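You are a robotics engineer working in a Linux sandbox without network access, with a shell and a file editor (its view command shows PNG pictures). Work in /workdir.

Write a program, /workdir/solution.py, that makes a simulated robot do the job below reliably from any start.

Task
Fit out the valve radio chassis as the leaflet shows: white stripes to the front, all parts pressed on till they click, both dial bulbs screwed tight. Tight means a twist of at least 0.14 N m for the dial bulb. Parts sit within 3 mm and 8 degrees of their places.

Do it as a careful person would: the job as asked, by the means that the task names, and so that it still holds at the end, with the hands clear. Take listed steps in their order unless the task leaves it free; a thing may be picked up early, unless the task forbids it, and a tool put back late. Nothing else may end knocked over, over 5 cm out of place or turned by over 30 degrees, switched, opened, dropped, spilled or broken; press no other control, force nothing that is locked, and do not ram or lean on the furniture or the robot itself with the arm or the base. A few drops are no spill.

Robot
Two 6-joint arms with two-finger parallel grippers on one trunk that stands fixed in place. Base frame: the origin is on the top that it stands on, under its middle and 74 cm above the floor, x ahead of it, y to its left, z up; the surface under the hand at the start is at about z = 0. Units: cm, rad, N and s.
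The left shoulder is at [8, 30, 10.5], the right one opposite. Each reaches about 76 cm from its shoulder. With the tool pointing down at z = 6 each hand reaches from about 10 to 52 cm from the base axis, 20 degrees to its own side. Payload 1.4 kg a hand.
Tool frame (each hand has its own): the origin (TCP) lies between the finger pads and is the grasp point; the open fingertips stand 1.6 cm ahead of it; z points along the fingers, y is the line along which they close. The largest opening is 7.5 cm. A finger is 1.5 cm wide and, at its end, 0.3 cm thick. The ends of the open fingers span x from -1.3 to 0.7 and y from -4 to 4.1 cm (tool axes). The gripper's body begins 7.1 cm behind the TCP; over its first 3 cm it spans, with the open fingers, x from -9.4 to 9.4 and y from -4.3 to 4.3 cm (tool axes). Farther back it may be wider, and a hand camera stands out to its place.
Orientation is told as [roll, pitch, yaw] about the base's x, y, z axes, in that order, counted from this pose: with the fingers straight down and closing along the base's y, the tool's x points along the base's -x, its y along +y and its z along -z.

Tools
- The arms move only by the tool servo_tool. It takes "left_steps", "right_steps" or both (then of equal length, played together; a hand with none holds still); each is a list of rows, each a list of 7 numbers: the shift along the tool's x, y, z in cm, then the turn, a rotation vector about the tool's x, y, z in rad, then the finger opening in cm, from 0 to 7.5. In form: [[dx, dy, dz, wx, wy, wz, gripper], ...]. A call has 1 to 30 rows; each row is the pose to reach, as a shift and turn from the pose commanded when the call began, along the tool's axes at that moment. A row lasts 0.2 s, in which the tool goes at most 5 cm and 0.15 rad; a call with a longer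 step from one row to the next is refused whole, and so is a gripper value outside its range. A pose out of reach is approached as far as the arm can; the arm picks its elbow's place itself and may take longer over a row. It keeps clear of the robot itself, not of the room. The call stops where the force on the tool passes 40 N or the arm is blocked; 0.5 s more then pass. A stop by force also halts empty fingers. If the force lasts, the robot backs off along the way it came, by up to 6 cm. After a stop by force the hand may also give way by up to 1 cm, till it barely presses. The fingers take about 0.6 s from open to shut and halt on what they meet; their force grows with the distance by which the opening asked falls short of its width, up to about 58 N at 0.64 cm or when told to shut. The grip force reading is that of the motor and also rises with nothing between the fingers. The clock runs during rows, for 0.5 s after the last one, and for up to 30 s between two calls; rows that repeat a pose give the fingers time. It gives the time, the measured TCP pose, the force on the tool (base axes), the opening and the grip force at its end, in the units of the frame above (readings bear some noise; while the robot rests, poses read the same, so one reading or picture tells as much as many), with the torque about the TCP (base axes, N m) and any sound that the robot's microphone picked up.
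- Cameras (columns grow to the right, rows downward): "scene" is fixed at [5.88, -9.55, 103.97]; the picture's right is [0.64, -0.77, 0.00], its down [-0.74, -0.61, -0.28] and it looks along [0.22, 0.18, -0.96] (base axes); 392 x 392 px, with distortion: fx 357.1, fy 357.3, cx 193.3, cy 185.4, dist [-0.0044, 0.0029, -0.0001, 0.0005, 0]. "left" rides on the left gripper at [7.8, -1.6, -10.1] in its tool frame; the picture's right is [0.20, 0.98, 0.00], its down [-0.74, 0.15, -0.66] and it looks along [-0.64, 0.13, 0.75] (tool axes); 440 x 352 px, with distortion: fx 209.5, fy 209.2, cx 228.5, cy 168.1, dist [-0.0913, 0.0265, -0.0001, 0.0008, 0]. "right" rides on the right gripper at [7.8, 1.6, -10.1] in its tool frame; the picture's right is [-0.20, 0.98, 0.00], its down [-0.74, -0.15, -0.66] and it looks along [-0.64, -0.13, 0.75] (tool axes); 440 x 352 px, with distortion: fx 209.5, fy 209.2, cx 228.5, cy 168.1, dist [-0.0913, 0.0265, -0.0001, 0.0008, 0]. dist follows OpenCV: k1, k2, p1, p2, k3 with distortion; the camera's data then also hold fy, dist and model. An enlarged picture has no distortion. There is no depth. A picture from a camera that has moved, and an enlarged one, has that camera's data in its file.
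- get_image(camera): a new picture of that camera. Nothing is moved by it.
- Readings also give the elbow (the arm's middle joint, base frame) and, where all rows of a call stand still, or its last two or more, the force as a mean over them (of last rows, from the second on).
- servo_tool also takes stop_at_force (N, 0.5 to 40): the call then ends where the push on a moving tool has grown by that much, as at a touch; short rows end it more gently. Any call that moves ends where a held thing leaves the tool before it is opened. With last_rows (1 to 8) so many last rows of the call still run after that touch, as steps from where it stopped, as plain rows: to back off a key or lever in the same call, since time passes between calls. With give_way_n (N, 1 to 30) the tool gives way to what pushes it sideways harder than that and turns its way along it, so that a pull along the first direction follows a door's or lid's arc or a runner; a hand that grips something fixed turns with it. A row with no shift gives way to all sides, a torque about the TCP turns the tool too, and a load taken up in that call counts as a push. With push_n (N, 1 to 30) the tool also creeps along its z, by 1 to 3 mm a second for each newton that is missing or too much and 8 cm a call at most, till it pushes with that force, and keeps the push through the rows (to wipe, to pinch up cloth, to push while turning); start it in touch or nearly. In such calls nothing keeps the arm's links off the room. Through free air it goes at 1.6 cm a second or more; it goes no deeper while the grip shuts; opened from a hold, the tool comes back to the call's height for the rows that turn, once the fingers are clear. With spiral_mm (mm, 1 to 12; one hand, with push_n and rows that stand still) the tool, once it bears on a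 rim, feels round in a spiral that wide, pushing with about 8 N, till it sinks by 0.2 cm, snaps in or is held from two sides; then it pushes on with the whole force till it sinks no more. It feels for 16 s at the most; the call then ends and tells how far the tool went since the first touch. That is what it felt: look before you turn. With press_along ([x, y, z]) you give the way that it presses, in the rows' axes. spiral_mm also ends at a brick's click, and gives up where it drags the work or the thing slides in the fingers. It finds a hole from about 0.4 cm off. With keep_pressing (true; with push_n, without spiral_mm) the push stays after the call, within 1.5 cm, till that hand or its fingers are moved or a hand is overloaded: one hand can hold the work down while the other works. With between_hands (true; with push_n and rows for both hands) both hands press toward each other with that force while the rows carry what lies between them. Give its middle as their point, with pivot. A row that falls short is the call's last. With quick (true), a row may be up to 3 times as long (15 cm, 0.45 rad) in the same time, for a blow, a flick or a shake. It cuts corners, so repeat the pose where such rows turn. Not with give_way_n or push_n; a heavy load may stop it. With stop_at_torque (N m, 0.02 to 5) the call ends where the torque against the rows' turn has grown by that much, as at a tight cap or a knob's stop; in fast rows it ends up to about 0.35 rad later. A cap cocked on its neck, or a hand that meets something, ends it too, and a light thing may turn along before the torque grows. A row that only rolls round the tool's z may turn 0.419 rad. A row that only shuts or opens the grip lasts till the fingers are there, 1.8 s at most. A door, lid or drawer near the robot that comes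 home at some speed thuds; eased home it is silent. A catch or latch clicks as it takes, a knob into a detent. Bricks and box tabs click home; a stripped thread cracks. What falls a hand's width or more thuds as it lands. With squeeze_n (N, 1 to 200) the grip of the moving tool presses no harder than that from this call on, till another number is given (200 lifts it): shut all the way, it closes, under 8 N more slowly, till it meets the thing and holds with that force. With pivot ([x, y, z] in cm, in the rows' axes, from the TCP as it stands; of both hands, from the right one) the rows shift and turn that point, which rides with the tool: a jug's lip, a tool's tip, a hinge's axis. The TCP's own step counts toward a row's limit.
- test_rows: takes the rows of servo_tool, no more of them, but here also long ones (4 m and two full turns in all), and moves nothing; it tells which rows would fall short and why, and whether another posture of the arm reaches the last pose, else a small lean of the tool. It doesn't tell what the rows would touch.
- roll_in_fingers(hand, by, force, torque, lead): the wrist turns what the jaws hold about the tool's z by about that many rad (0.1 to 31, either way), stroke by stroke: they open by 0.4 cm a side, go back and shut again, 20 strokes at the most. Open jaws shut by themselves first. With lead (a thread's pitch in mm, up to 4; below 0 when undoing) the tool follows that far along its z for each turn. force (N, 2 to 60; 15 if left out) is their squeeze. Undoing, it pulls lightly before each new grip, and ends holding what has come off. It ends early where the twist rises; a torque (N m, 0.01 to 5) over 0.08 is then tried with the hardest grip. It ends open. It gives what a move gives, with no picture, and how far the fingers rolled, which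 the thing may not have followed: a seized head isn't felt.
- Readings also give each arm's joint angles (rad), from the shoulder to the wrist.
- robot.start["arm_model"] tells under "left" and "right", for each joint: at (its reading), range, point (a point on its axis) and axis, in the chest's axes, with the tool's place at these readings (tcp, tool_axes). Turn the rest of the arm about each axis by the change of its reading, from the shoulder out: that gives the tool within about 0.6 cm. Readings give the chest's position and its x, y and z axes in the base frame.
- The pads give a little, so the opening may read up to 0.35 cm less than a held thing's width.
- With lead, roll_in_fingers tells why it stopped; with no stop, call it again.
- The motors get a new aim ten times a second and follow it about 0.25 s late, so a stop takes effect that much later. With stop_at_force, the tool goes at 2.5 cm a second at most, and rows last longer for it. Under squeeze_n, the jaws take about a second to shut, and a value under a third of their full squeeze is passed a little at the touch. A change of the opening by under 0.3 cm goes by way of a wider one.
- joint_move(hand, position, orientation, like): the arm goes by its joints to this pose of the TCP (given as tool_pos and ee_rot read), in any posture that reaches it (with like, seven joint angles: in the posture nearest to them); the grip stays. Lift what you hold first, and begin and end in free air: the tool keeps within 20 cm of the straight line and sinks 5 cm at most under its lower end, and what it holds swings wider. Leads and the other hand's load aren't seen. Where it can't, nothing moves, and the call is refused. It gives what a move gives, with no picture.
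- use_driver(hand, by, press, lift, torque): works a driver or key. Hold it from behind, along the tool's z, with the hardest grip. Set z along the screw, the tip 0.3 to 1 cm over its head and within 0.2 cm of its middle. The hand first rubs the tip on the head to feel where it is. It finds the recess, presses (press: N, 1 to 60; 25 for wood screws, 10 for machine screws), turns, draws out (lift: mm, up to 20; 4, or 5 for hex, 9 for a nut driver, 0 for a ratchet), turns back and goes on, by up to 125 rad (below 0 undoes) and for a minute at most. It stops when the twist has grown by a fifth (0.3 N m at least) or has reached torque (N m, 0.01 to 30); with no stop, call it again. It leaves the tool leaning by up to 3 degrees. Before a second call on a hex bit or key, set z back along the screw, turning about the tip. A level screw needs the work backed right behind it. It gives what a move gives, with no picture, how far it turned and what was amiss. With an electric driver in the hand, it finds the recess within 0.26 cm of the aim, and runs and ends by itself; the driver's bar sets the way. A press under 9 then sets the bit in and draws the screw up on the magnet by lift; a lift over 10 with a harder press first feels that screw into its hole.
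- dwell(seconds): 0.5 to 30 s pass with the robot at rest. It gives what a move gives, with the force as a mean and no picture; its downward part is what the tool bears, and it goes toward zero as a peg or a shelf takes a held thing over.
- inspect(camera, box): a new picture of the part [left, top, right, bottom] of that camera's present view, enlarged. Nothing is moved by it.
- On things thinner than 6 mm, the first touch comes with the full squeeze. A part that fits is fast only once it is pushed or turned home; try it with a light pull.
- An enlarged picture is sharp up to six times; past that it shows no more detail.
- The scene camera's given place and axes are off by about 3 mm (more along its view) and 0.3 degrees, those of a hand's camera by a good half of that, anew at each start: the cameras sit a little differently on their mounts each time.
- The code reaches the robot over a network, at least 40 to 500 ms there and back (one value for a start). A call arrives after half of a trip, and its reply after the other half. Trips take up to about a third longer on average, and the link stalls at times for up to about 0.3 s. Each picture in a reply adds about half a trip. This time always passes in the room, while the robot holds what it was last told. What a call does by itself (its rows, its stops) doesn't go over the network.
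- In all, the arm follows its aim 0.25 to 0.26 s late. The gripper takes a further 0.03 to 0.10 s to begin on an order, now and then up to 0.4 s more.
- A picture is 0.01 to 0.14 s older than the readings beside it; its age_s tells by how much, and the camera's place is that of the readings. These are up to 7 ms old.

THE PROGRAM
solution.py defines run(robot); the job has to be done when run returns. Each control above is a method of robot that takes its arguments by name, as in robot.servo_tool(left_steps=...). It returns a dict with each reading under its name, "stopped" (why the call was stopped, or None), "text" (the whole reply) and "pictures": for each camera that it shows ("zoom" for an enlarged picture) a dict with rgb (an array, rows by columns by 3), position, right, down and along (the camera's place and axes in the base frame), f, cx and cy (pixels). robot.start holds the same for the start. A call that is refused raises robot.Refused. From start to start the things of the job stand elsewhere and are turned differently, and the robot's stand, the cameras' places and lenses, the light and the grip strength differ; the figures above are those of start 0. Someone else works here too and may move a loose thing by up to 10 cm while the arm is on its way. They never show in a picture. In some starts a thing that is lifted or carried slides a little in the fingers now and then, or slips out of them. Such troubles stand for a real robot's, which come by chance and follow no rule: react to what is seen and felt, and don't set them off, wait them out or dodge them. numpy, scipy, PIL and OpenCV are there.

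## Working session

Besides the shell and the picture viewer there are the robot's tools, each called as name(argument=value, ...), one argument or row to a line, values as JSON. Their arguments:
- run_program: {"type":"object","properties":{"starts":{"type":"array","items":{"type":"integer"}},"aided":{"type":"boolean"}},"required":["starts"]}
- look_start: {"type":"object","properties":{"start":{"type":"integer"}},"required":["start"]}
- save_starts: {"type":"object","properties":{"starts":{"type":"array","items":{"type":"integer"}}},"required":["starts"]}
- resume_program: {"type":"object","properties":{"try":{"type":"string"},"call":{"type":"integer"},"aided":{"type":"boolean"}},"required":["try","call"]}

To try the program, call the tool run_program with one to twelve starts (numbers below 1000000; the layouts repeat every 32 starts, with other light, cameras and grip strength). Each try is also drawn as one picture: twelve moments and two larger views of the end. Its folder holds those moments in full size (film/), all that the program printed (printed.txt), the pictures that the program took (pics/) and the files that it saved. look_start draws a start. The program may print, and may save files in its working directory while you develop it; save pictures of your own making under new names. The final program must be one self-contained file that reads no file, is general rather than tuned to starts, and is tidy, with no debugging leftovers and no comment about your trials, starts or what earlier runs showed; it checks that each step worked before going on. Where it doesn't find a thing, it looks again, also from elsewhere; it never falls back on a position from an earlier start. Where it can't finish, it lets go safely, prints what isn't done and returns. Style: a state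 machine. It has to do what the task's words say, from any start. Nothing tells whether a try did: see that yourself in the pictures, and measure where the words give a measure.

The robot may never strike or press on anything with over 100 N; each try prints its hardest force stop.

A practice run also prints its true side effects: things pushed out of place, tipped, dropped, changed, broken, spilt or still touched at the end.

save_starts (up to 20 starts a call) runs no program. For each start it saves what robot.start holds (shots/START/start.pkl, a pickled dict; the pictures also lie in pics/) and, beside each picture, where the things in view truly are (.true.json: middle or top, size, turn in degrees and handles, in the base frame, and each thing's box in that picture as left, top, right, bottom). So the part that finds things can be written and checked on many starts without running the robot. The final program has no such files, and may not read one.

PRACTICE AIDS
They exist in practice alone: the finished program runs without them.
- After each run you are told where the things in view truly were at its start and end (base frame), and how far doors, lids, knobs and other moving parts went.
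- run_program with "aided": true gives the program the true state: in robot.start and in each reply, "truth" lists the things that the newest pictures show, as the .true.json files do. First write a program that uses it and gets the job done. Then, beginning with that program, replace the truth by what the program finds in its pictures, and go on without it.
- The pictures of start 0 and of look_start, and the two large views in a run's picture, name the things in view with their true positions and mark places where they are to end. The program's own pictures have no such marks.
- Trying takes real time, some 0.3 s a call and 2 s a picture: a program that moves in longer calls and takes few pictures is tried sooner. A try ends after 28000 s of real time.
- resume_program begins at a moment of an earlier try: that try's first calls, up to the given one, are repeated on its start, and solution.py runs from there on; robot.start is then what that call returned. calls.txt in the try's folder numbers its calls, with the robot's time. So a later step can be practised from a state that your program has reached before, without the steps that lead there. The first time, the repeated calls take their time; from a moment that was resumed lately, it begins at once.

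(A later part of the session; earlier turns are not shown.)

```bash
cd /workdir && cat src/[a-h]_*.py > solution.py && python lint.py solution.py; sed -n '/^SEARCH/,$p' runs/039_start84/out.txt | grep -v "^      learn\|lower\|grip (" | cut -c1-200 | head -90; sed -n '/def draw_clear/,/return shifts/p' solution.py
```

```text
undefined set()
unknown attrs set()
unused ['__add__', 'approach', 'calibrate', 'carry', 'check', 'choose', 'find_chassis', 'finish', 'insert', 'plan', 'press', 'recover', 'release', 'review', 'screw', 'set_down', 'survey']
long lines []
SEARCH  t1174 call 72 view 19 cpu 15
      search best_turn 0.10 n121 s0.3 view 20
      search best_turn 0.16 n135 s0.4 view 20
      search best_turn 0.11 n124 s0.3 view 20
      search best_turn 0.14 n127 s0.3 view 20
      search best_turn 0.19 n120 s0.6 view 20
      search best_turn 0.11 n133 s0.3 view 20
      search best_turn 0.12 n137 s0.5 view 20
      search best_turn 0.19 n119 s0.1 view 20
      search best_turn 0.11 n136 s0.3 view 20
      search best_turn 0.14 n138 s0.2 view 20
      search best_turn 0.19 n135 s0.2 view 20
      search best_turn 0.13 n128 s0.2 view 20
      search best_turn 0.10 n121 s0.3 view 20
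      search best_turn 0.16 n135 s0.4 view 20
      search best_turn 0.11 n124 s0.3 view 20
      search best_turn 0.14 n127 s0.3 view 20
      search best_turn 0.19 n120 s0.6 view 20
      search best_turn 0.11 n133 s0.3 view 20
      search best_turn 0.12 n137 s0.5 view 20
      search best_turn 0.19 n119 s0.1 view 20
      search best_turn 0.11 n136 s0.3 view 20
      search best_turn 0.14 n138 s0.2 view 20
      search best_turn 0.19 n135 s0.2 view 20
      search best_turn 0.13 n128 s0.2 view 20
    missing []
CHOOSE  t1189 call 75 view 20 cpu 17
INSPECT capacitor t1189 call 75 view 20 cpu 17
      search sight_chassis 0.00 n0 s0.0 view 21
      chassis not seen, view 21
      search best 0.52 n289 s0.3 view 22
      search best 0.45 n293 s0.5 view 22
      search sight_thing 0.51 n289 s0.2 view 22
    thing capacitor True [  4.17 -18.75   1.53] [-31.76  89.82]
PLAN capacitor t1194 call 79 view 22 cpu 18
    plan capacitor cost 8.32 stops 282 518
APPROACH capacitor t1194 call 79 view 22 cpu 18
    allowed True 0.7 [ 1.15 -0.31  2.5   0.95 -0.09  0.49]
      search sight_thing 0.56 n294 s0.6 view 23
    thing capacitor True [  4.28 -18.71   1.53] [-56.49  89.89]
    pick right 3901 of 2400 z [-0.12 -0.04 -0.99]
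GRIP capacitor t1208 call 90 view 23 cpu 19
    down [ 0.03  0.01 -0.05  0.06 -0.14 -0.1 ] [0.4 2.3 0.1]
    drawn [1.53 3.7  0.  ] [-0.39 -1.93 -0.95]
    lifted F [ 0.6  0.3 -1.4]
CARRY capacitor t1227 call 101 view 23 cpu 20
    goal False None [  9.98 -17.1    1.5 ] [46.13 90.  ] q [ 1.2  -0.05  2.19  1.03 -0.05 -0.02]
SET_DOWN capacitor t1231 call 104 view 23 cpu 20
      sight_load 0.03 n261 s0.2 [-0.02  0.03  0.    0.04 -0.   -0.08]
      search sight_load 0.13 n278 s1.3 view 24
    load [0. 0. 0. 0. 0. 0.]
    align [0.5] off [-0.04 -0.1   0.42 -0.26  0.03  0.14] F [ 1.4  0.4 -0.9] w 2.86
RELEASE capacitor t1242 call 112 view 24 cpu 20
CHOOSE capacitor t1249 call 117 view 24 cpu 20
INSPECT capacitor t1249 call 117 view 24 cpu 20
      search sight_chassis 0.00 n0 s0.0 view 25
      chassis not seen, view 25
      search best 0.27 n296 s0.8 view 26
      search best 0.42 n298 s0.7 view 26
      search sight_thing 0.42 n298 s0.2 view 26
    thing capacitor True [ 14.13 -12.01   1.43] [-125.29   88.99]
PLAN capacitor t1254 call 121 view 26 cpu 21
    plan capacitor cost 7.59 stops 1505 518
APPROACH capacitor t1254 call 121 view 26 cpu 22
      search sight_thing 0.48 n291 s1.4 view 27
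    thing capacitor True [ 13.93 -12.05   1.49] [-171.96   89.87]
    pick right 2148 of 2400 z [-0.14 -0.31 -0.94]
GRIP capacitor t1261 call 125 view 27 cpu 23
    down [ 0.02 -0.09 -0.11 -0.21 -0.07  0.14] [0.1 0.8 0. ]
    lifted F [ 0.   0.2 -2.3]
CARRY capacitor t1274 call 134 view 27 cpu 23
    goal False None [ 11.19 -10.99   1.5 ] [-162.65   90.  ] q [ 1.19 -0.08  2.29  1.05 -0.25  0.86]
SET_DOWN capacitor t1278 call 137 view 27 cpu 23
      sight_load 0.34 n191 s0.4 [ 0.03  0.03  0.03  0.02 -0.18 -0.16]
    load [-0.03  0.02 -0.04 -0.02 -0.17  0.16]
    align [0.5] off [ 0.   -0.04  0.37 -0.12  0.05 -0.2 ] F [-0.2  0.7 -0.1] w 2.88
RELEASE capacitor t1289 call 145 view 28 cpu 23
CHOOSE capacitor t1296 call 150 view 28 cpu 23
INSPECT capacitor t1296 call 150 view 28 cpu 23
      search follow_planks 0.53 n56 s0.3 view 29
      search best 0.45 n291 s0.5 view 30
      search best 0.55 n294 s0.2 view 30
      search sight_thing 0.55 n294 s0.1 view 30
    thing capacitor True [  4.22 -12.91   1.47] [-8.47 89.78]
PLAN capacitor t1300 call 154 view 30 cpu 25
    plan capacitor cost 3.16 direct 2847 518
APPROACH capacitor t1300 call 154 view 30 cpu 25
      search sight_thing 0.51 n292 s1.7 view 31
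    thing capacitor True [  3.96 -12.9    1.57] [-155.73   90.46]
    pick left 1908 of 2400 z [-0.56 -0.15 -0.81]
    def draw_clear(self, hand):
        """Slides the gripped part away from an arm's foot, under whose edge it may be caught. Gives the shift."""
        arm, part, room = self.arm, self.part, self.room(self.arm, self.part)
        lengths = np.arange(8.0)
        shifts = circle(16)[:, None] * lengths[:, None]
        low, high = (moved_balls(shifted(part.T, shifts + z * EZ), part.kind.balls) for z in (0.5, 8.0))
        from_feet = Room(OVER_PLATES).clearance(high, 3.0).min(-1)
        if from_feet[0, 0] > 0.6 or self.bench.plank_under(part.kind, part.T):
            return np.zeros(3)
        q, margins = arm.solve(shifted(hand, shifts + 0.3 * EZ))
        gaps = arm.clearance(room, q, arm.width).min(-1)
        free = (margins > 0) & (gaps > min(gaps[0, 0], 0.3) - 0.1) & (room.clearance(low).min(-1) > -0.2)
        worth = np.where(np.logical_and.accumulate(free, 1), from_feet - 0.1 * lengths, -np.inf)
        way, far = np.unravel_index(np.argmax(worth), worth.shape)
        if far:
            arm.glide(q[way, :far + 1], 0.1, rest=2)
        return shifts[way, far]
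```

```bash
cd /workdir && python - <<'E'
import cv2,glob,numpy as np,json
ims=[]
for p in sorted(glob.glob('runs/035_start*')):
    f=sorted(glob.glob(p+'/film/*.png'))
    if f: print(p,cv2.imread(f[-1]).shape)
E
cat exp/t134.py; grep -c . runs/035_start83/calls.txt
```

```text
runs/035_start78 (400, 640, 3)
runs/035_start82 (400, 640, 3)
runs/035_start83 (400, 640, 3)
runs/035_start84 (400, 640, 3)
runs/035_start85 (400, 640, 3)
runs/035_start86 (400, 640, 3)
runs/035_start87 (400, 640, 3)
runs/035_start88 (400, 640, 3)
runs/035_start91 (400, 640, 3)
runs/035_start93 (400, 640, 3)
runs/035_start94 (400, 640, 3)
"""t134.py RUN: last true pose seen of each coil/block, in the chassis frame"""
exec(open('/workdir/dev.py').read())
import sys,glob
for r in sorted(glob.glob('/workdir/runs/%s_start*'%sys.argv[1]),key=lambda r:int(r.split('start')[-1])):
    last={}
    for d in stream(r):
        if d.get('truth'):
            for t in d['truth']: last[t['name']]=(t,d.get('n'))
    ch=last['valve radio chassis'][0]; out=[]
    a=np.radians(ch['yaw']+90) if 'yaw' in ch else print(ch)
    for n,(t,k) in sorted(last.items()):
        if 'coil' in n or 'block' in n or 'orange' in n and 'tray' not in n or 'cream' in n:
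            p=rot_z(-a)@(np.array(t['centre'])-np.array(ch['centre'])*[1,1,0]); out.append('%s %s %.0f'%(n.split()[0],p.round(1),(t['yaw']-ch['yaw']+180)%360-180))
    print(r[-3:],' | '.join(out))
print(sorted(last))
1609
```

```bash
cd /workdir && cat src/[a-h]_*.py | cmp - solution.py && cp solution.py tmp/final_2.py && python lint.py solution.py; wc solution.py; diff tmp/final_1.py solution.py
```

```text
undefined set()
unknown attrs set()
unused ['__add__', 'approach', 'calibrate', 'carry', 'check', 'choose', 'find_chassis', 'finish', 'insert', 'plan', 'press', 'recover', 'release', 'review', 'screw', 'set_down', 'survey']
long lines []
  2670  17773 143406 solution.py
961c961
<     """About how far the hand is from where the robot itself stops it short of its trunk, the arm's base or the upper arm."""
---
>     """About how far the hand is from where the robot itself stops it short of its trunk, either arm's base or the upper arm."""
963c963
<     base, shoulder, elbow, wrist, centre = (points[..., k, :] for k in range(5))
---
>     shoulder, elbow, wrist, centre = (points[..., k, :] for k in range(1, 5))
967,968c967,969
<     out = np.maximum(np.abs(hand - ARM_BASE[side] - 0.85 * EX) - (1.05, 8.45, 4.65), 0)
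<     gaps = [from_line(hand, 0 * EZ, 6.2 * EZ) - 4.9, from_line(hand, base, base + 10 * EZ) - 5.25,
---
>     from_base = hand - np.where(hand[..., 1:2] > 0, ARM_BASE["left"], ARM_BASE["right"])
>     out = np.maximum(np.abs(from_base - 0.85 * EX) - (1.05, 8.45, 4.65), 0)
>     gaps = [from_line(hand, 0 * EZ, 6.2 * EZ) - 4.9, from_line(from_base, 0 * EZ, 10 * EZ) - 5.25,
1410c1411
< ARM_PLATES = [block_at(base - (4.0, 10.0, 0), base + (4.0, 10.0, 0.4)) for base in ARM_BASE.values()]
---
> ARM_PLATES, OVER_PLATES = ([block_at(base - (4, 10, 0), base + (4, 10, top)) for base in ARM_BASE.values()] for top in (0.4, 20))
2235a2237,2254
>     def draw_clear(self, hand):
>         """Slides the gripped part away from an arm's foot, under whose edge it may be caught. Gives the shift."""
>         arm, part, room = self.arm, self.part, self.room(self.arm, self.part)
>         lengths = np.arange(8.0)
>         shifts = circle(16)[:, None] * lengths[:, None]
>         low, high = (moved_balls(shifted(part.T, shifts + z * EZ), part.kind.balls) for z in (0.5, 8.0))
>         from_feet = Room(OVER_PLATES).clearance(high, 3.0).min(-1)
>         if from_feet[0, 0] > 0.6 or self.bench.plank_under(part.kind, part.T):
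>             return np.zeros(3)
>         q, margins = arm.solve(shifted(hand, shifts + 0.3 * EZ))
>         gaps = arm.clearance(room, q, arm.width).min(-1)
>         free = (margins > 0) & (gaps > min(gaps[0, 0], 0.3) - 0.1) & (room.clearance(low).min(-1) > -0.2)
>         worth = np.where(np.logical_and.accumulate(free, 1), from_feet - 0.1 * lengths, -np.inf)
>         way, far = np.unravel_index(np.argmax(worth), worth.shape)
>         if far:
>             arm.glide(q[way, :far + 1], 0.1, rest=2)
>         return shifts[way, far]
> 
2459a2479,2481
>             shift = self.draw_clear(low)
>             low = shifted(low, shift)
>             self.origin = part.T = shifted(part.T, shift)
```

run_program(
  starts=[95,96,97,99,100,101,102,103,104,105,106,116],
  aided=false,
)

```text
start 95: the simulator could not run this start; take another

start 96: the program ran to its end; ended at 1660 s after 1146 calls; force stops 0; side effects: none; picture: runs/040_start96/film.png
truly, at the start (base frame, cm): valve radio chassis middle [30.0, 12.0, 4.4], turned -90.0 degrees; red valve middle [22.9, 40.4, 5.8], turned -68.0 degrees; red valve middle [23.1, 33.4, 5.8], turned -113.0 degrees; gold valve middle [29.3, 40.6, 5.8], turned -103.0 degrees; clear glass valve middle [29.5, 33.6, 6.2], turned -58.0 degrees; black valve middle [35.7, 40.9, 6.0], turned -118.0 degrees; green coil middle [13.4, -0.5, 3.1], turned 108.0 degrees; yellow coil middle [63.5, -18.5, 3.1], turned -135.0 degrees; purple coil middle [45.8, 9.6, 3.1], turned -21.0 degrees; screening can middle [42.1, 41.1, 5.6], turned -88.0 degrees; screening can middle [16.8, 33.1, 5.6], turned -88.0 degrees; blue capacitor middle [50.8, 26.0, 1.5], turned 169.0 degrees; blue capacitor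 middle [44.0, 22.4, 1.5], turned 146.0 degrees; dial bulb middle [28.4, -10.0, 2.7], turned -90.0 degrees; dial bulb middle [28.4, -17.0, 2.7], turned -90.0 degrees; brown fluted knob middle [24.3, -12.2, 3.0], turned -74.0 degrees
truly, at the end (base frame, cm): valve radio chassis middle [30.0, 12.0, 4.4], turned -90.0 degrees; red valve middle [30.4, 20.4, 9.7], turned -91.0 degrees; red valve middle [30.4, 9.2, 9.7], turned -88.0 degrees; gold valve middle [30.4, -2.0, 9.7], turned -91.0 degrees; clear glass valve middle [37.2, 25.5, 10.1], turned -90.0 degrees; black valve middle [37.2, 6.4, 9.9], turned -89.0 degrees; screening can middle [30.4, 26.0, 7.8], turned -107.0 degrees; screening can middle [30.4, 14.8, 7.8], turned -119.0 degrees; screening can middle [30.4, 3.6, 7.8], turned -134.0 degrees; blue capacitor middle [37.2, 19.2, 8.6], turned -11.0 degrees; blue capacitor middle [37.2, 13.0, 8.6], turned 73.0 degrees; dial bulb middle [22.7, 21.6, 6.5], turned -166.0 degrees; dial bulb middle [22.7, 2.4, 6.5], turned 45.0 degrees; brown fluted knob middle [22.7, 16.9, 5.8], turned 54.0 degrees; brown fluted knob middle [22.7, 7.1, 5.8], turned -106.0 degrees; black fluted knob middle [22.7, 12.0, 5.8], turned -61.0 degrees

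start 97: the program ran to its end; ended at 1623 s after 1116 calls; force stops 0; side effects: none; picture: runs/040_start97/film.png
truly, at the start (base frame, cm): valve radio chassis middle [30.4, 21.9, 4.4], turned -94.0 degrees; red valve middle [28.4, 51.0, 5.8], turned -70.0 degrees; red valve middle [28.4, 44.0, 5.8], turned -115.0 degrees; gold valve middle [34.8, 51.0, 5.8], turned -105.0 degrees; clear glass valve middle [34.8, 44.0, 6.2], turned -60.0 degrees; black valve middle [41.2, 51.0, 6.0], turned -120.0 degrees; green coil middle [48.5, -5.7, 3.1], turned -102.0 degrees; yellow coil middle [46.8, 12.0, 3.1], turned 55.0 degrees; purple coil middle [47.7, 19.7, 3.1], turned 148.0 degrees; screening can middle [47.6, 51.0, 5.6], turned -90.0 degrees; screening can middle [22.0, 51.0, 5.6], turned -90.0 degrees; screening can middle [22.0, 44.0, 5.6], turned -90.0 degrees; blue capacitor middle [5.1, 47.0, 1.5], turned -72.0 degrees; blue capacitor middle [55.0, 50.1, 1.5], turned 169.0 degrees; dial bulb middle [22.7, -1.0, 2.7], turned -92.0 degrees; dial bulb middle [22.5, -8.0, 2.7], turned -92.0 degrees
truly, at the end (base frame, cm): valve radio chassis middle [30.4, 21.9, 4.4], turned -94.0 degrees; red valve middle [31.3, 30.3, 9.7], turned -92.0 degrees; red valve middle [30.6, 19.1, 9.7], turned -92.0 degrees; gold valve middle [29.9, 7.9, 9.7], turned -93.0 degrees; clear glass valve middle [38.4, 34.9, 10.1], turned -94.0 degrees; black valve middle [37.2, 15.9, 9.9], turned -92.0 degrees; screening can middle [31.7, 35.9, 7.8], turned -111.0 degrees; screening can middle [31.0, 24.7, 7.8], turned -111.0 degrees; screening can middle [30.3, 13.5, 7.8], turned -97.0 degrees; blue capacitor middle [38.0, 28.7, 8.6], turned 88.0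 degrees; blue capacitor middle [37.6, 22.5, 8.6], turned 135.0 degrees; dial bulb middle [23.7, 32.0, 6.5], turned -34.0 degrees; dial bulb middle [22.5, 12.8, 6.5], turned -156.0 degrees; brown fluted knob middle [23.4, 27.3, 5.8], turned -171.0 degrees; brown fluted knob middle [22.8, 17.5, 5.8], turned 155.0 degrees; black fluted knob middle [23.1, 22.4, 5.8], turned 130.0 degrees
press: stopped in row 7 (right hand): the arm was blocked; the commanded pose is now the measured one

start 99: the program ran to its end; ended at 1708 s after 1118 calls; force stops 0; side effects: none; picture: runs/040_start99/film.png
truly, at the start (base frame, cm): valve radio chassis middle [28.5, 12.2, 4.4], turned -92.0 degrees; red valve middle [28.4, 41.0, 5.8], turned -70.0 degrees; red valve middle [28.4, 34.0, 5.8], turned -115.0 degrees; gold valve middle [34.8, 41.0, 5.8], turned -105.0 degrees; clear glass valve middle [34.8, 34.0, 6.2], turned -60.0 degrees; black valve middle [41.2, 41.0, 6.0], turned -120.0 degrees; green coil middle [47.6, -10.0, 3.6], turned -65.0 degrees; yellow coil middle [13.5, -2.8, 3.1], turned 95.0 degrees; purple coil middle [57.7, -16.5, 3.1], turned -90.0 degrees; screening can middle [47.6, 41.0, 5.6], turned -90.0 degrees; screening can middle [22.0, 41.0, 5.6], turned -90.0 degrees; screening can middle [45.0, 33.2, 5.6], turned -11.0 degrees; blue capacitor middle [46.1, 10.8, 1.5], turned 155.0 degrees; blue capacitor middle [57.5, 40.5, 1.5], turned -175.0 degrees; dial bulb middle [28.4, -10.0, 2.7], turned -90.0 degrees; dial bulb middle [28.4, -17.0, 2.7], turned -90.0 degrees
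truly, at the end (base frame, cm): valve radio chassis middle [28.5, 12.2, 4.4], turned -92.0 degrees; red valve middle [29.2, 20.6, 9.7], turned -93.0 degrees; red valve middle [28.8, 9.4, 9.7], turned -90.0 degrees; gold valve middle [28.5, -1.8, 9.7], turned -93.0 degrees; clear glass valve middle [36.1, 25.5, 10.1], turned -92.0 degrees; black valve middle [35.5, 6.4, 9.9], turned -91.0 degrees; screening can middle [29.3, 26.2, 7.8], turned -108.0 degrees; screening can middle [29.0, 15.0, 7.8], turned -136.0 degrees; screening can middle [28.6, 3.8, 7.8], turned -118.0 degrees; blue capacitor middle [35.7, 13.0, 8.6], turned -3.0 degrees; blue capacitor middle [35.9, 19.2, 8.6], turned 77.0 degrees; dial bulb middle [21.5, 22.0, 6.5], turned -137.0 degrees; dial bulb middle [20.9, 2.8, 6.5], turned -47.0 degrees; brown fluted knob middle [21.3, 17.3, 5.8], turned -137.0 degrees; brown fluted knob middle [21.1, 7.5, 5.8], turned 27.0 degrees; black fluted knob middle [21.2, 12.4, 5.8], turned -24.0 degrees

start 100: the program ran to its end; ended at 1657 s after 1150 calls; force stops 0; side effects: none; picture: runs/040_start100/film.png
truly, at the start (base frame, cm): valve radio chassis middle [25.0, 7.0, 4.4], turned -90.0 degrees; red valve middle [23.4, 36.0, 5.8], turned -70.0 degrees; red valve middle [23.4, 29.0, 5.8], turned -115.0 degrees; gold valve middle [29.8, 36.0, 5.8], turned -105.0 degrees; clear glass valve middle [29.8, 29.0, 6.2], turned -58.0 degrees; black valve middle [36.2, 36.0, 6.0], turned -120.0 degrees; green coil middle [40.7, 8.1, 3.1], turned -164.0 degrees; yellow coil middle [50.3, -20.0, 3.1], turned -67.0 degrees; purple coil middle [42.9, -2.0, 3.1], turned 20.0 degrees; screening can middle [42.6, 36.0, 5.6],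 turned -90.0 degrees; screening can middle [17.0, 36.0, 5.6], turned -90.0 degrees; screening can middle [17.0, 29.0, 5.6], turned -90.0 degrees; blue capacitor middle [0.7, 13.4, 1.5], turned 146.0 degrees; blue capacitor middle [51.9, 35.6, 1.5], turned -105.0 degrees; dial bulb middle [23.2, -15.4, 2.7], turned -92.0 degrees; dial bulb middle [22.9, -22.4, 2.7], turned -92.0 degrees
truly, at the end (base frame, cm): valve radio chassis middle [25.0, 7.0, 4.4], turned -90.0 degrees; red valve middle [25.4, 15.4, 9.7], turned -91.0 degrees; red valve middle [25.4, 4.2, 9.7], turned -89.0 degrees; gold valve middle [25.4, -7.0, 9.7], turned -91.0 degrees; clear glass valve middle [32.2, 20.5, 10.1], turned -90.0 degrees; black valve middle [32.2, 1.4, 9.9], turned -89.0 degrees; screening can middle [25.4, 21.0, 7.8], turned -103.0 degrees; screening can middle [25.4, 9.8, 7.8], turned -105.0 degrees; screening can middle [25.4, -1.4, 7.8], turned 149.0 degrees; blue capacitor middle [32.2, 8.0, 8.6], turned 34.0 degrees; blue capacitor middle [32.2, 14.2, 8.6], turned 116.0 degrees; dial bulb middle [17.7, 16.6, 6.5], turned 60.0 degrees; dial bulb middle [17.7, -2.6, 6.5], turned -73.0 degrees; brown fluted knob middle [17.7, 2.1, 5.8], turned -135.0 degrees; brown fluted knob middle [17.7, 11.9, 5.8], turned -104.0 degrees; black fluted knob middle [17.7, 7.0, 5.8], turned -89.0 degrees

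start 101: the program ran to its end; ended at 2537 s after 1766 calls; force stops 0; side effects: none; picture: runs/040_start101/film.png
truly, at the start (base frame, cm): valve radio chassis middle [30.0, 12.0, 4.4], turned -90.0 degrees; red valve middle [27.0, 40.7, 5.8], turned -71.0 degrees; red valve middle [26.9, 33.7, 5.8], turned -116.0 degrees; gold valve middle [33.4, 40.7, 5.8], turned -106.0 degrees; clear glass valve middle [33.3, 33.7, 6.2], turned -61.0 degrees; black valve middle [39.8, 40.6, 6.0], turned -121.0 degrees; green coil middle [45.1, -3.3, 3.1], turned 108.0 degrees; yellow coil middle [61.1, -17.1, 3.1], turned 55.0 degrees; purple coil middle [47.4, 5.5, 3.1], turned 80.0 degrees; screening can middle [46.2, 40.5, 5.6], turned -91.0 degrees; screening can middle [20.6, 40.8, 5.6], turned -91.0 degrees; screening can middle [20.5, 33.8, 5.6], turned -91.0 degrees; blue capacitor middle [55.0, 37.6, 1.5], turned -141.0 degrees; blue capacitor middle [46.8, 13.8, 1.5], turned -123.0 degrees; dial bulb middle [26.4, -11.6, 2.7], turned -85.0 degrees; dial bulb middle [27.0, -18.6, 2.7], turned -85.0 degrees
truly, at the end (base frame, cm): valve radio chassis middle [29.7, 12.2, 4.4], turned -91.0 degrees; red valve middle [30.3, 20.6, 9.7], turned -92.0 degrees; red valve middle [30.0, 9.4, 9.7], turned -90.0 degrees; gold valve middle [29.7, -1.8, 9.7], turned -92.0 degrees; clear glass valve middle [37.2, 25.5, 10.2], turned -90.0 degrees; black valve middle [36.7, 6.4, 9.9], turned -90.0 degrees; screening can middle [30.4, 26.2, 7.8], turned -105.0 degrees; screening can middle [30.1, 15.0, 7.8], turned -121.0 degrees; screening can middle [29.9, 3.8, 7.8], turned -63.0 degrees; blue capacitor middle [37.0, 19.3, 8.6], turned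 -5.0 degrees; blue capacitor middle [36.9, 13.1, 8.6], turned -65.0 degrees; dial bulb middle [22.6, 22.0, 6.5], turned -154.0 degrees; dial bulb middle [17.0, 4.9, 0.8], turned 36.0 degrees; brown fluted knob middle [22.5, 17.3, 5.8], turned 35.0 degrees; brown fluted knob middle [22.2, 7.5, 5.8], turned 63.0 degrees; black fluted knob middle [22.4, 12.4, 5.8], turned -28.0 degrees
insert: the dial bulb doesn't go in
insert: the dial bulb doesn't go in
insert: the dial bulb doesn't go in
insert: the dial bulb doesn't go in
grip: the dial bulb doesn't come up
approach: no way to take hold of the dial bulb
grip: the fingers don't have the dial bulb as they should
grip: the dial bulb doesn't come up
grip: the fingers don't have the dial bulb as they should
grip: the dial bulb doesn't come up
grip: the dial bulb doesn't come up
insert: the brown knob doesn't go in
grip: the hand doesn't get all the way down
approach: no way to take hold of the dial bulb
grip: the dial bulb doesn't come up
grip: the dial bulb doesn't come up
grip: the dial bulb doesn't come up
grip: the dial bulb doesn't come up
grip: the dial bulb doesn't come up
Not done: the dial bulb at (-7.3, -9.6) on the chassis.

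start 102: the program ran to its end; ended at 1903 s after 1228 calls; force stops 0; side effects: none; picture: runs/040_start102/film.png
truly, at the start (base frame, cm): valve radio chassis middle [25.0, 32.0, 4.4], turned -90.0 degrees; red valve middle [22.6, 62.1, 5.8], turned -70.0 degrees; red valve middle [22.7, 55.1, 5.8], turned -115.0 degrees; gold valve middle [29.0, 62.1, 5.8], turned -105.0 degrees; clear glass valve middle [29.1, 55.1, 6.2], turned -60.0 degrees; black valve middle [35.4, 62.2, 6.0], turned -120.0 degrees; green coil middle [39.7, 30.0, 3.1], turned -44.0 degrees; yellow coil middle [42.2, 22.3, 3.1], turned 58.0 degrees; purple coil middle [1.9, 17.2, 3.1], turned 148.0 degrees; screening can middle [41.8, 62.2, 5.6], turned -90.0 degrees; screening can middle [16.2, 62.0, 5.6], turned -90.0 degrees; screening can middle [16.3, 55.0, 5.6], turned -90.0 degrees; blue capacitor middle [40.9, 38.2, 1.5], turned 43.0 degrees; blue capacitor middle [42.2, 47.3, 1.5], turned 2.0 degrees; black fluted knob middle [30.5, 9.4, 3.0], turned -147.0 degrees; fuse plug middle [56.0, 6.0, 0.8], turned 66.0 degrees
truly, at the end (base frame, cm): valve radio chassis middle [25.0, 32.0, 4.4], turned -90.0 degrees; red valve middle [25.4, 40.4, 9.7], turned -89.0 degrees; red valve middle [25.4, 29.2, 9.8], turned -89.0 degrees; gold valve middle [25.4, 18.0, 9.7], turned -92.0 degrees; clear glass valve middle [32.3, 45.5, 10.1], turned -89.0 degrees; black valve middle [32.2, 26.4, 9.9], turned -88.0 degrees; screening can middle [25.4, 46.0, 7.8], turned -118.0 degrees; screening can middle [25.4, 34.8, 7.8], turned -106.0 degrees; screening can middle [25.4, 23.6, 7.8], turned 165.0 degrees; blue capacitor middle [32.2, 33.0, 8.6], turned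 131.0 degrees; blue capacitor middle [32.2, 39.2, 8.6], turned 12.0 degrees; dial bulb middle [17.7, 41.6, 6.5], turned 16.0 degrees; dial bulb middle [17.7, 22.4, 6.5], turned -30.0 degrees; brown fluted knob middle [17.7, 36.9, 5.8], turned -87.0 degrees; brown fluted knob middle [17.7, 27.1, 5.8], turned 66.0 degrees; black fluted knob middle [17.7, 32.0, 5.8], turned -42.0 degrees
carry: stopped in row 11 (left hand): the held thing left the tool; the commanded pose is now the measured one

start 103: the program ran to its end; ended at 2336 s after 1337 calls; force stops 0; side effects: none; picture: runs/040_start103/film.png
truly, at the start (base frame, cm): valve radio chassis middle [30.0, 12.0, 4.4], turned -90.0 degrees; red valve middle [23.2, 34.3, 5.8], turned -115.0 degrees; gold valve middle [29.6, 41.3, 5.8], turned -105.0 degrees; clear glass valve middle [29.6, 34.3, 6.2], turned -60.0 degrees; black valve middle [36.0, 41.2, 6.0], turned -120.0 degrees; green coil middle [51.4, -5.3, 1.5], turned 4.0 degrees; yellow coil middle [47.8, -22.0, 3.1], turned -132.0 degrees; purple coil middle [55.1, -17.4, 3.1], turned -169.0 degrees; screening can middle [42.4, 41.2, 5.6], turned -90.0 degrees; screening can middle [16.8, 41.4, 5.6], turned -90.0 degrees; screening can middle [16.8, 34.4, 5.6], turned -90.0 degrees; blue capacitor middle [48.7, 10.1, 1.5], turned -113.0 degrees; blue capacitor middle [47.0, 16.9, 1.5], turned 159.0 degrees; dial bulb middle [28.4, -10.0, 2.7], turned -90.0 degrees; dial bulb middle [28.4, -17.0, 2.7], turned -90.0 degrees; brown fluted knob middle [20.6, -8.5, 3.0], turned -114.0 degrees
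truly, at the end (base frame, cm): valve radio chassis middle [30.0, 12.0, 4.4], turned -90.0 degrees; red valve middle [30.4, 20.4, 9.7], turned -89.0 degrees; red valve middle [30.4, 9.2, 9.7], turned -88.0 degrees; gold valve middle [30.4, -2.0, 9.7], turned -92.0 degrees; clear glass valve middle [37.2, 25.5, 10.1], turned -89.0 degrees; black valve middle [37.2, 6.4, 9.9], turned -90.0 degrees; green coil middle [5.5, -1.2, 1.5], turned -2.0 degrees; screening can middle [30.4, 14.8, 7.8], turned -135.0 degrees; screening can middle [16.8, 41.4, 5.6], turned -90.0 degrees; screening can middle [30.4, 3.6, 7.8], turned 150.0 degrees; blue capacitor middle [37.2, 19.2, 8.6], turned 146.0 degrees; blue capacitor middle [37.2, 13.0, 8.6], turned 1.0 degrees; dial bulb middle [22.7, 21.6, 6.5], turned -165.0 degrees; dial bulb middle [22.7, 2.4, 6.5], turned -60.0 degrees; brown fluted knob middle [22.7, 16.9, 5.8], turned -147.0 degrees; brown fluted knob middle [22.7, 7.1, 5.8], turned 60.0 degrees
screw: stopped in row 25 (right hand): the held thing left the tool; the commanded pose is now the measured one
grip: the arm fell short
carry: stopped in row 26 (left hand): the held thing left the tool; the commanded pose is now the measured one
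grip: the arm fell short
grip: the arm fell short
approach: no way to take hold of the green coil
approach: no way to take hold of the green coil
Not done: the green coil at (0.4, 14.0) on the chassis.
Not done: the screening can at (0.4, 14.0) on the chassis.

start 104: the program ran to its end; ended at 2139 s after 1293 calls; force stops 0; side effects: none; picture: runs/040_start104/film.png
truly, at the start (base frame, cm): valve radio chassis middle [28.8, 16.6, 4.4], turned -87.0 degrees; red valve middle [25.7, 46.5, 5.8], turned -73.0 degrees; red valve middle [25.4, 39.5, 5.8], turned -118.0 degrees; gold valve middle [32.1, 46.2, 5.8], turned -108.0 degrees; clear glass valve middle [31.8, 39.2, 6.2], turned -63.0 degrees; black valve middle [38.5, 45.9, 6.0], turned -123.0 degrees; green coil middle [55.7, -8.9, 3.1], turned -21.0 degrees; yellow coil middle [47.4, 9.9, 3.1], turned -35.0 degrees; purple coil middle [46.9, 3.9, 3.1], turned -139.0 degrees; screening can middle [44.9, 45.5, 5.6], turned -93.0 degrees; screening can middle [19.4, 46.8, 5.6], turned -93.0 degrees; screening can middle [19.0, 39.8, 5.6], turned -93.0 degrees; blue capacitor middle [47.4, 19.1, 1.5], turned 172.0 degrees; blue capacitor middle [55.7, 44.4, 1.5], turned -36.0 degrees; dial bulb middle [28.4, -12.0, 2.7], turned -90.0 degrees; brown fluted knob middle [35.7, -10.3, 3.0], turned 45.0 degrees
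truly, at the end (base frame, cm): valve radio chassis middle [28.8, 16.6, 4.4], turned -87.0 degrees; red valve middle [28.7, 25.0, 9.7], turned -89.0 degrees; red valve middle [29.3, 13.8, 9.7], turned -85.0 degrees; gold valve middle [30.0, 2.7, 9.7], turned -88.0 degrees; clear glass valve middle [35.2, 30.5, 10.1], turned -87.0 degrees; black valve middle [36.3, 11.4, 9.9], turned -86.0 degrees; screening can middle [28.4, 30.6, 7.8], turned -121.0 degrees; screening can middle [29.0, 19.4, 7.8], turned -132.0 degrees; screening can middle [29.7, 8.2, 7.8], turned -86.0 degrees; blue capacitor middle [35.9, 18.0, 8.6], turned 45.0 degrees; blue capacitor middle [35.6, 24.2, 8.6], turned -73.0 degrees; dial bulb middle [20.9, 25.8, 6.5], turned -105.0 degrees; brown fluted knob middle [21.2, 21.1, 5.8], turned 67.0 degrees; fuse plug middle [20.7, 30.2, 6.2], turned 93.0 degrees; folded blue t-shirt middle [24.4, 68.8, 2.9], turned -89.0 degrees; speaker cabinet middle [28.5, -44.0, 3.6], turned -90.0 degrees
carry: stopped in row 1 (left hand): the held thing left the tool; the commanded pose is now the measured one

start 105: the program ran to its end; ended at 1848 s after 1320 calls; force stops 0; side effects: none; picture: runs/040_start105/film.png
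truly, at the start (base frame, cm): valve radio chassis middle [30.0, 12.0, 4.4], turned -90.0 degrees; red valve middle [25.0, 42.0, 5.8], turned -70.0 degrees; red valve middle [24.9, 35.0, 5.8], turned -115.0 degrees; gold valve middle [31.4, 41.9, 5.8], turned -105.0 degrees; clear glass valve middle [31.3, 34.9, 6.2], turned -60.0 degrees; black valve middle [37.8, 41.9, 6.0], turned -120.0 degrees; green coil middle [48.7, 9.8, 3.1], turned -148.0 degrees; yellow coil middle [48.4, -1.1, 3.1], turned -173.0 degrees; purple coil middle [59.7, -15.3, 3.1], turned -86.0 degrees; screening can middle [44.2, 41.9, 5.6], turned -90.0 degrees; screening can middle [18.6, 42.0, 5.6], turned -90.0 degrees; screening can middle [18.5, 35.0, 5.6], turned -90.0 degrees; blue capacitor middle [5.1, 14.9, 1.5], turned 112.0 degrees; blue capacitor middle [48.0, 20.1, 1.5], turned 120.0 degrees; brown fluted knob middle [34.3, -11.1, 3.0], turned 34.0 degrees; brown fluted knob middle [22.8, -9.5, 3.0], turned -65.0 degrees
truly, at the end (base frame, cm): valve radio chassis middle [30.0, 12.0, 4.4], turned -90.0 degrees; red valve middle [30.4, 20.4, 9.7], turned -92.0 degrees; red valve middle [30.4, 9.2, 9.7], turned -91.0 degrees; gold valve middle [30.4, -2.0, 9.7], turned -90.0 degrees; clear glass valve middle [37.3, 25.5, 10.1], turned -90.0 degrees; black valve middle [37.2, 6.4, 9.9], turned -91.0 degrees; screening can middle [30.4, 26.0, 7.8], turned -105.0 degrees; screening can middle [30.4, 14.8, 7.8], turned -119.0 degrees; screening can middle [30.4, 3.6, 7.8], turned -62.0 degrees; blue capacitor middle [37.2, 13.0, 8.6], turned 147.0 degrees; blue capacitor middle [37.2, 19.2, 8.6], turned 123.0 degrees; dial bulb middle [22.7, 21.6, 6.5], turned -165.0 degrees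; dial bulb middle [22.7, 2.4, 6.5], turned -45.0 degrees; brown fluted knob middle [22.7, 7.1, 5.8], turned 105.0 degrees; brown fluted knob middle [22.7, 16.9, 5.8], turned 73.0 degrees; black fluted knob middle [22.7, 12.0, 5.8], turned 54.0 degrees
screw: stopped in row 22 (left hand): the held thing left the tool; the commanded pose is now the measured one
grip: the hand doesn't get all the way down
press: stopped in row 7 (right hand): the arm was blocked; the commanded pose is now the measured one

start 106: the program ran to its end; ended at 1686 s after 1111 calls; force stops 0; side effects: none; picture: runs/040_start106/film.png
truly, at the start (base frame, cm): valve radio chassis middle [30.9, 32.4, 4.4], turned -92.0 degrees; red valve middle [28.6, 61.4, 5.8], turned -69.0 degrees; red valve middle [28.8, 54.4, 5.8], turned -114.0 degrees; gold valve middle [35.0, 61.5, 5.8], turned -104.0 degrees; clear glass valve middle [35.2, 54.5, 6.2], turned -59.0 degrees; black valve middle [41.4, 61.7, 6.0], turned -119.0 degrees; green coil middle [58.7, 5.7, 3.1], turned -54.0 degrees; yellow coil middle [47.7, 33.5, 3.1], turned 83.0 degrees; purple coil middle [13.0, 14.1, 3.1], turned -136.0 degrees; screening can middle [47.8, 61.8, 5.6], turned -89.0 degrees; screening can middle [22.2, 61.2, 5.6], turned -89.0 degrees; screening can middle [22.4, 54.3, 5.6], turned -89.0 degrees; blue capacitor middle [9.9, 50.2, 1.5], turned 66.0 degrees; blue capacitor middle [47.8, 45.0, 1.5], turned -160.0 degrees; brown fluted knob middle [22.7, 6.2, 3.0], turned 26.0 degrees; brown fluted knob middle [35.9, 7.3, 3.0], turned -56.0 degrees
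truly, at the end (base frame, cm): valve radio chassis middle [30.9, 32.4, 4.4], turned -92.0 degrees; red valve middle [31.6, 40.8, 9.7], turned -93.0 degrees; red valve middle [31.1, 29.6, 9.7], turned -91.0 degrees; gold valve middle [30.6, 18.4, 9.7], turned -92.0 degrees; clear glass valve middle [38.7, 45.6, 10.1], turned -92.0 degrees; black valve middle [37.8, 26.5, 9.9], turned -91.0 degrees; screening can middle [31.9, 46.4, 7.8], turned -110.0 degrees; screening can middle [31.4, 35.2, 7.8], turned -108.0 degrees; screening can middle [30.9, 24.0, 7.8], turned -92.0 degrees; blue capacitor middle [38.4, 39.3, 8.6], turned 31.0 degrees; blue capacitor middle [38.1, 33.1, 8.6], turned 16.0 degrees; dial bulb middle [24.0, 42.3, 6.5], turned -19.0 degrees; brown fluted knob middle [23.8, 37.6, 5.8], turned 56.0 degrees; brown fluted knob middle [23.4, 27.8, 5.8], turned 16.0 degrees; black fluted knob middle [23.6, 32.7, 5.8], turned 174.0 degrees; fuse plug middle [24.2, 46.7, 6.2], turned 88.0 degrees

start 116: the program ran to its end; ended at 1783 s after 1240 calls; force stops 0; side effects: none; picture: runs/040_start116/film.png
truly, at the start (base frame, cm): valve radio chassis middle [29.5, 21.0, 4.4], turned -90.0 degrees; red valve middle [21.1, 51.0, 5.8], turned -70.0 degrees; red valve middle [21.1, 44.0, 5.8], turned -115.0 degrees; gold valve middle [27.5, 51.0, 5.8], turned -105.0 degrees; clear glass valve middle [27.5, 44.0, 6.2], turned -60.0 degrees; black valve middle [33.9, 51.0, 6.0], turned -120.0 degrees; green coil middle [60.4, -4.4, 3.1], turned -163.0 degrees; yellow coil middle [46.2, 20.6, 3.1], turned 162.0 degrees; purple coil middle [41.5, -1.8, 3.6], turned -83.0 degrees; screening can middle [40.3, 51.1, 5.6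], turned -90.0 degrees; screening can middle [14.7, 50.9, 5.6], turned -90.0 degrees; screening can middle [14.7, 43.9, 5.6], turned -90.0 degrees; blue capacitor middle [47.5, 31.2, 1.5], turned -94.0 degrees; blue capacitor middle [49.0, 49.6, 1.5], turned -146.0 degrees; dial bulb middle [28.7, -1.2, 2.7], turned -93.0 degrees; dial bulb middle [28.4, -8.2, 2.7], turned -93.0 degrees
truly, at the end (base frame, cm): valve radio chassis middle [29.5, 21.0, 4.4], turned -90.0 degrees; red valve middle [29.9, 29.5, 9.7], turned -89.0 degrees; red valve middle [29.9, 18.2, 9.7], turned -89.0 degrees; gold valve middle [29.9, 7.0, 9.7], turned -89.0 degrees; clear glass valve middle [36.8, 34.6, 10.2], turned -91.0 degrees; black valve middle [36.7, 15.4, 9.9], turned -89.0 degrees; screening can middle [29.9, 23.8, 7.8], turned -136.0 degrees; screening can middle [30.0, 35.0, 7.8], turned -103.0 degrees; screening can middle [29.9, 12.6, 7.8], turned -79.0 degrees; blue capacitor middle [36.7, 22.0, 8.6], turned 12.0 degrees; blue capacitor middle [36.7, 28.2, 8.6], turned 5.0 degrees; dial bulb middle [22.3, 30.6, 6.5], turned -30.0 degrees; dial bulb middle [22.2, 11.4, 6.5], turned 107.0 degrees; brown fluted knob middle [22.2, 25.9, 5.8], turned -115.0 degrees; brown fluted knob middle [22.2, 16.1, 5.8], turned 39.0 degrees; black fluted knob middle [22.2, 21.0, 5.8], turned -127.0 degrees
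insert: the dial bulb doesn't go in
```

```bash
cd /workdir && ls runs/040_start101 runs/040_start101/pics | head -20; ls runs/040_start101/pics | wc -l; cat exp/t149.py; head -5 runs/040_start101/calls.txt; wc src/*
```

```text
runs/040_start101:
calls.txt
film
film.png
pics
printed.txt
solution.py

runs/040_start101/pics:
000_left.json
000_left.png
000_right.json
000_right.png
000_scene.json
000_scene.png
008_scene.json
008_scene.png
011_left.json
011_left.png
015_left.json
484
import sys,glob,cv2,json,numpy as np,re
run,t0,t1=sys.argv[1],float(sys.argv[2]),float(sys.argv[3])
T={int(l.split()[0]):float(l.split()[1]) for l in open(f'runs/{run}/calls.txt')}
pics=sorted(glob.glob(f'runs/{run}/pics/*.png'),key=lambda p:int(p.split('/')[-1].split('_')[0]))
calls=[(int(l.split()[0]),float(l.split()[1]),l.split()[3]) for l in open(f'runs/{run}/calls.txt') if l.split()[3] in('get_image','inspect')]
pics=pics[3:]
print(len(pics),len(calls))
ims=[]
for p,(c,t,w) in zip(pics,calls):
    if t0<=t<=t1:
        im=cv2.resize(cv2.imread(p),(300,240)); j=json.load(open(p[:-3]+'json'))
        cv2.putText(im,f"{c} {t:.0f} {p.split('/')[-1][:-4]}",(3,14),0,0.5,(0,255,255),1)
        cv2.putText(im,str(np.round(j['position']).astype(int)),(3,232),0,0.5,(0,255,255),1); ims.append(im)
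while len(ims)%5: ims.append(ims[0]*0)
cv2.imwrite('tmp/s.png',np.vstack([np.hstack(ims[i:i+5]) for i in range(0,len(ims),5)]))
1 0.2 s test_rows
2 4.2 s servo_tool
3 5.1 s joint_move
4 5.2 s test_rows
5 9.2 s servo_tool
   152    888   6001 src/a_geom.py
   421   2743  21642 src/b_vision.py
   314   2487  17546 src/c_models.py
   403   2924  23167 src/d_arm.py
   116    785   6481 src/e_paths.py
   325   2424  18485 src/f_bench.py
   203   1537  12810 src/g_plan.py
   736   3985  37274 src/h_job.py
  2670  17773 143406 total
```

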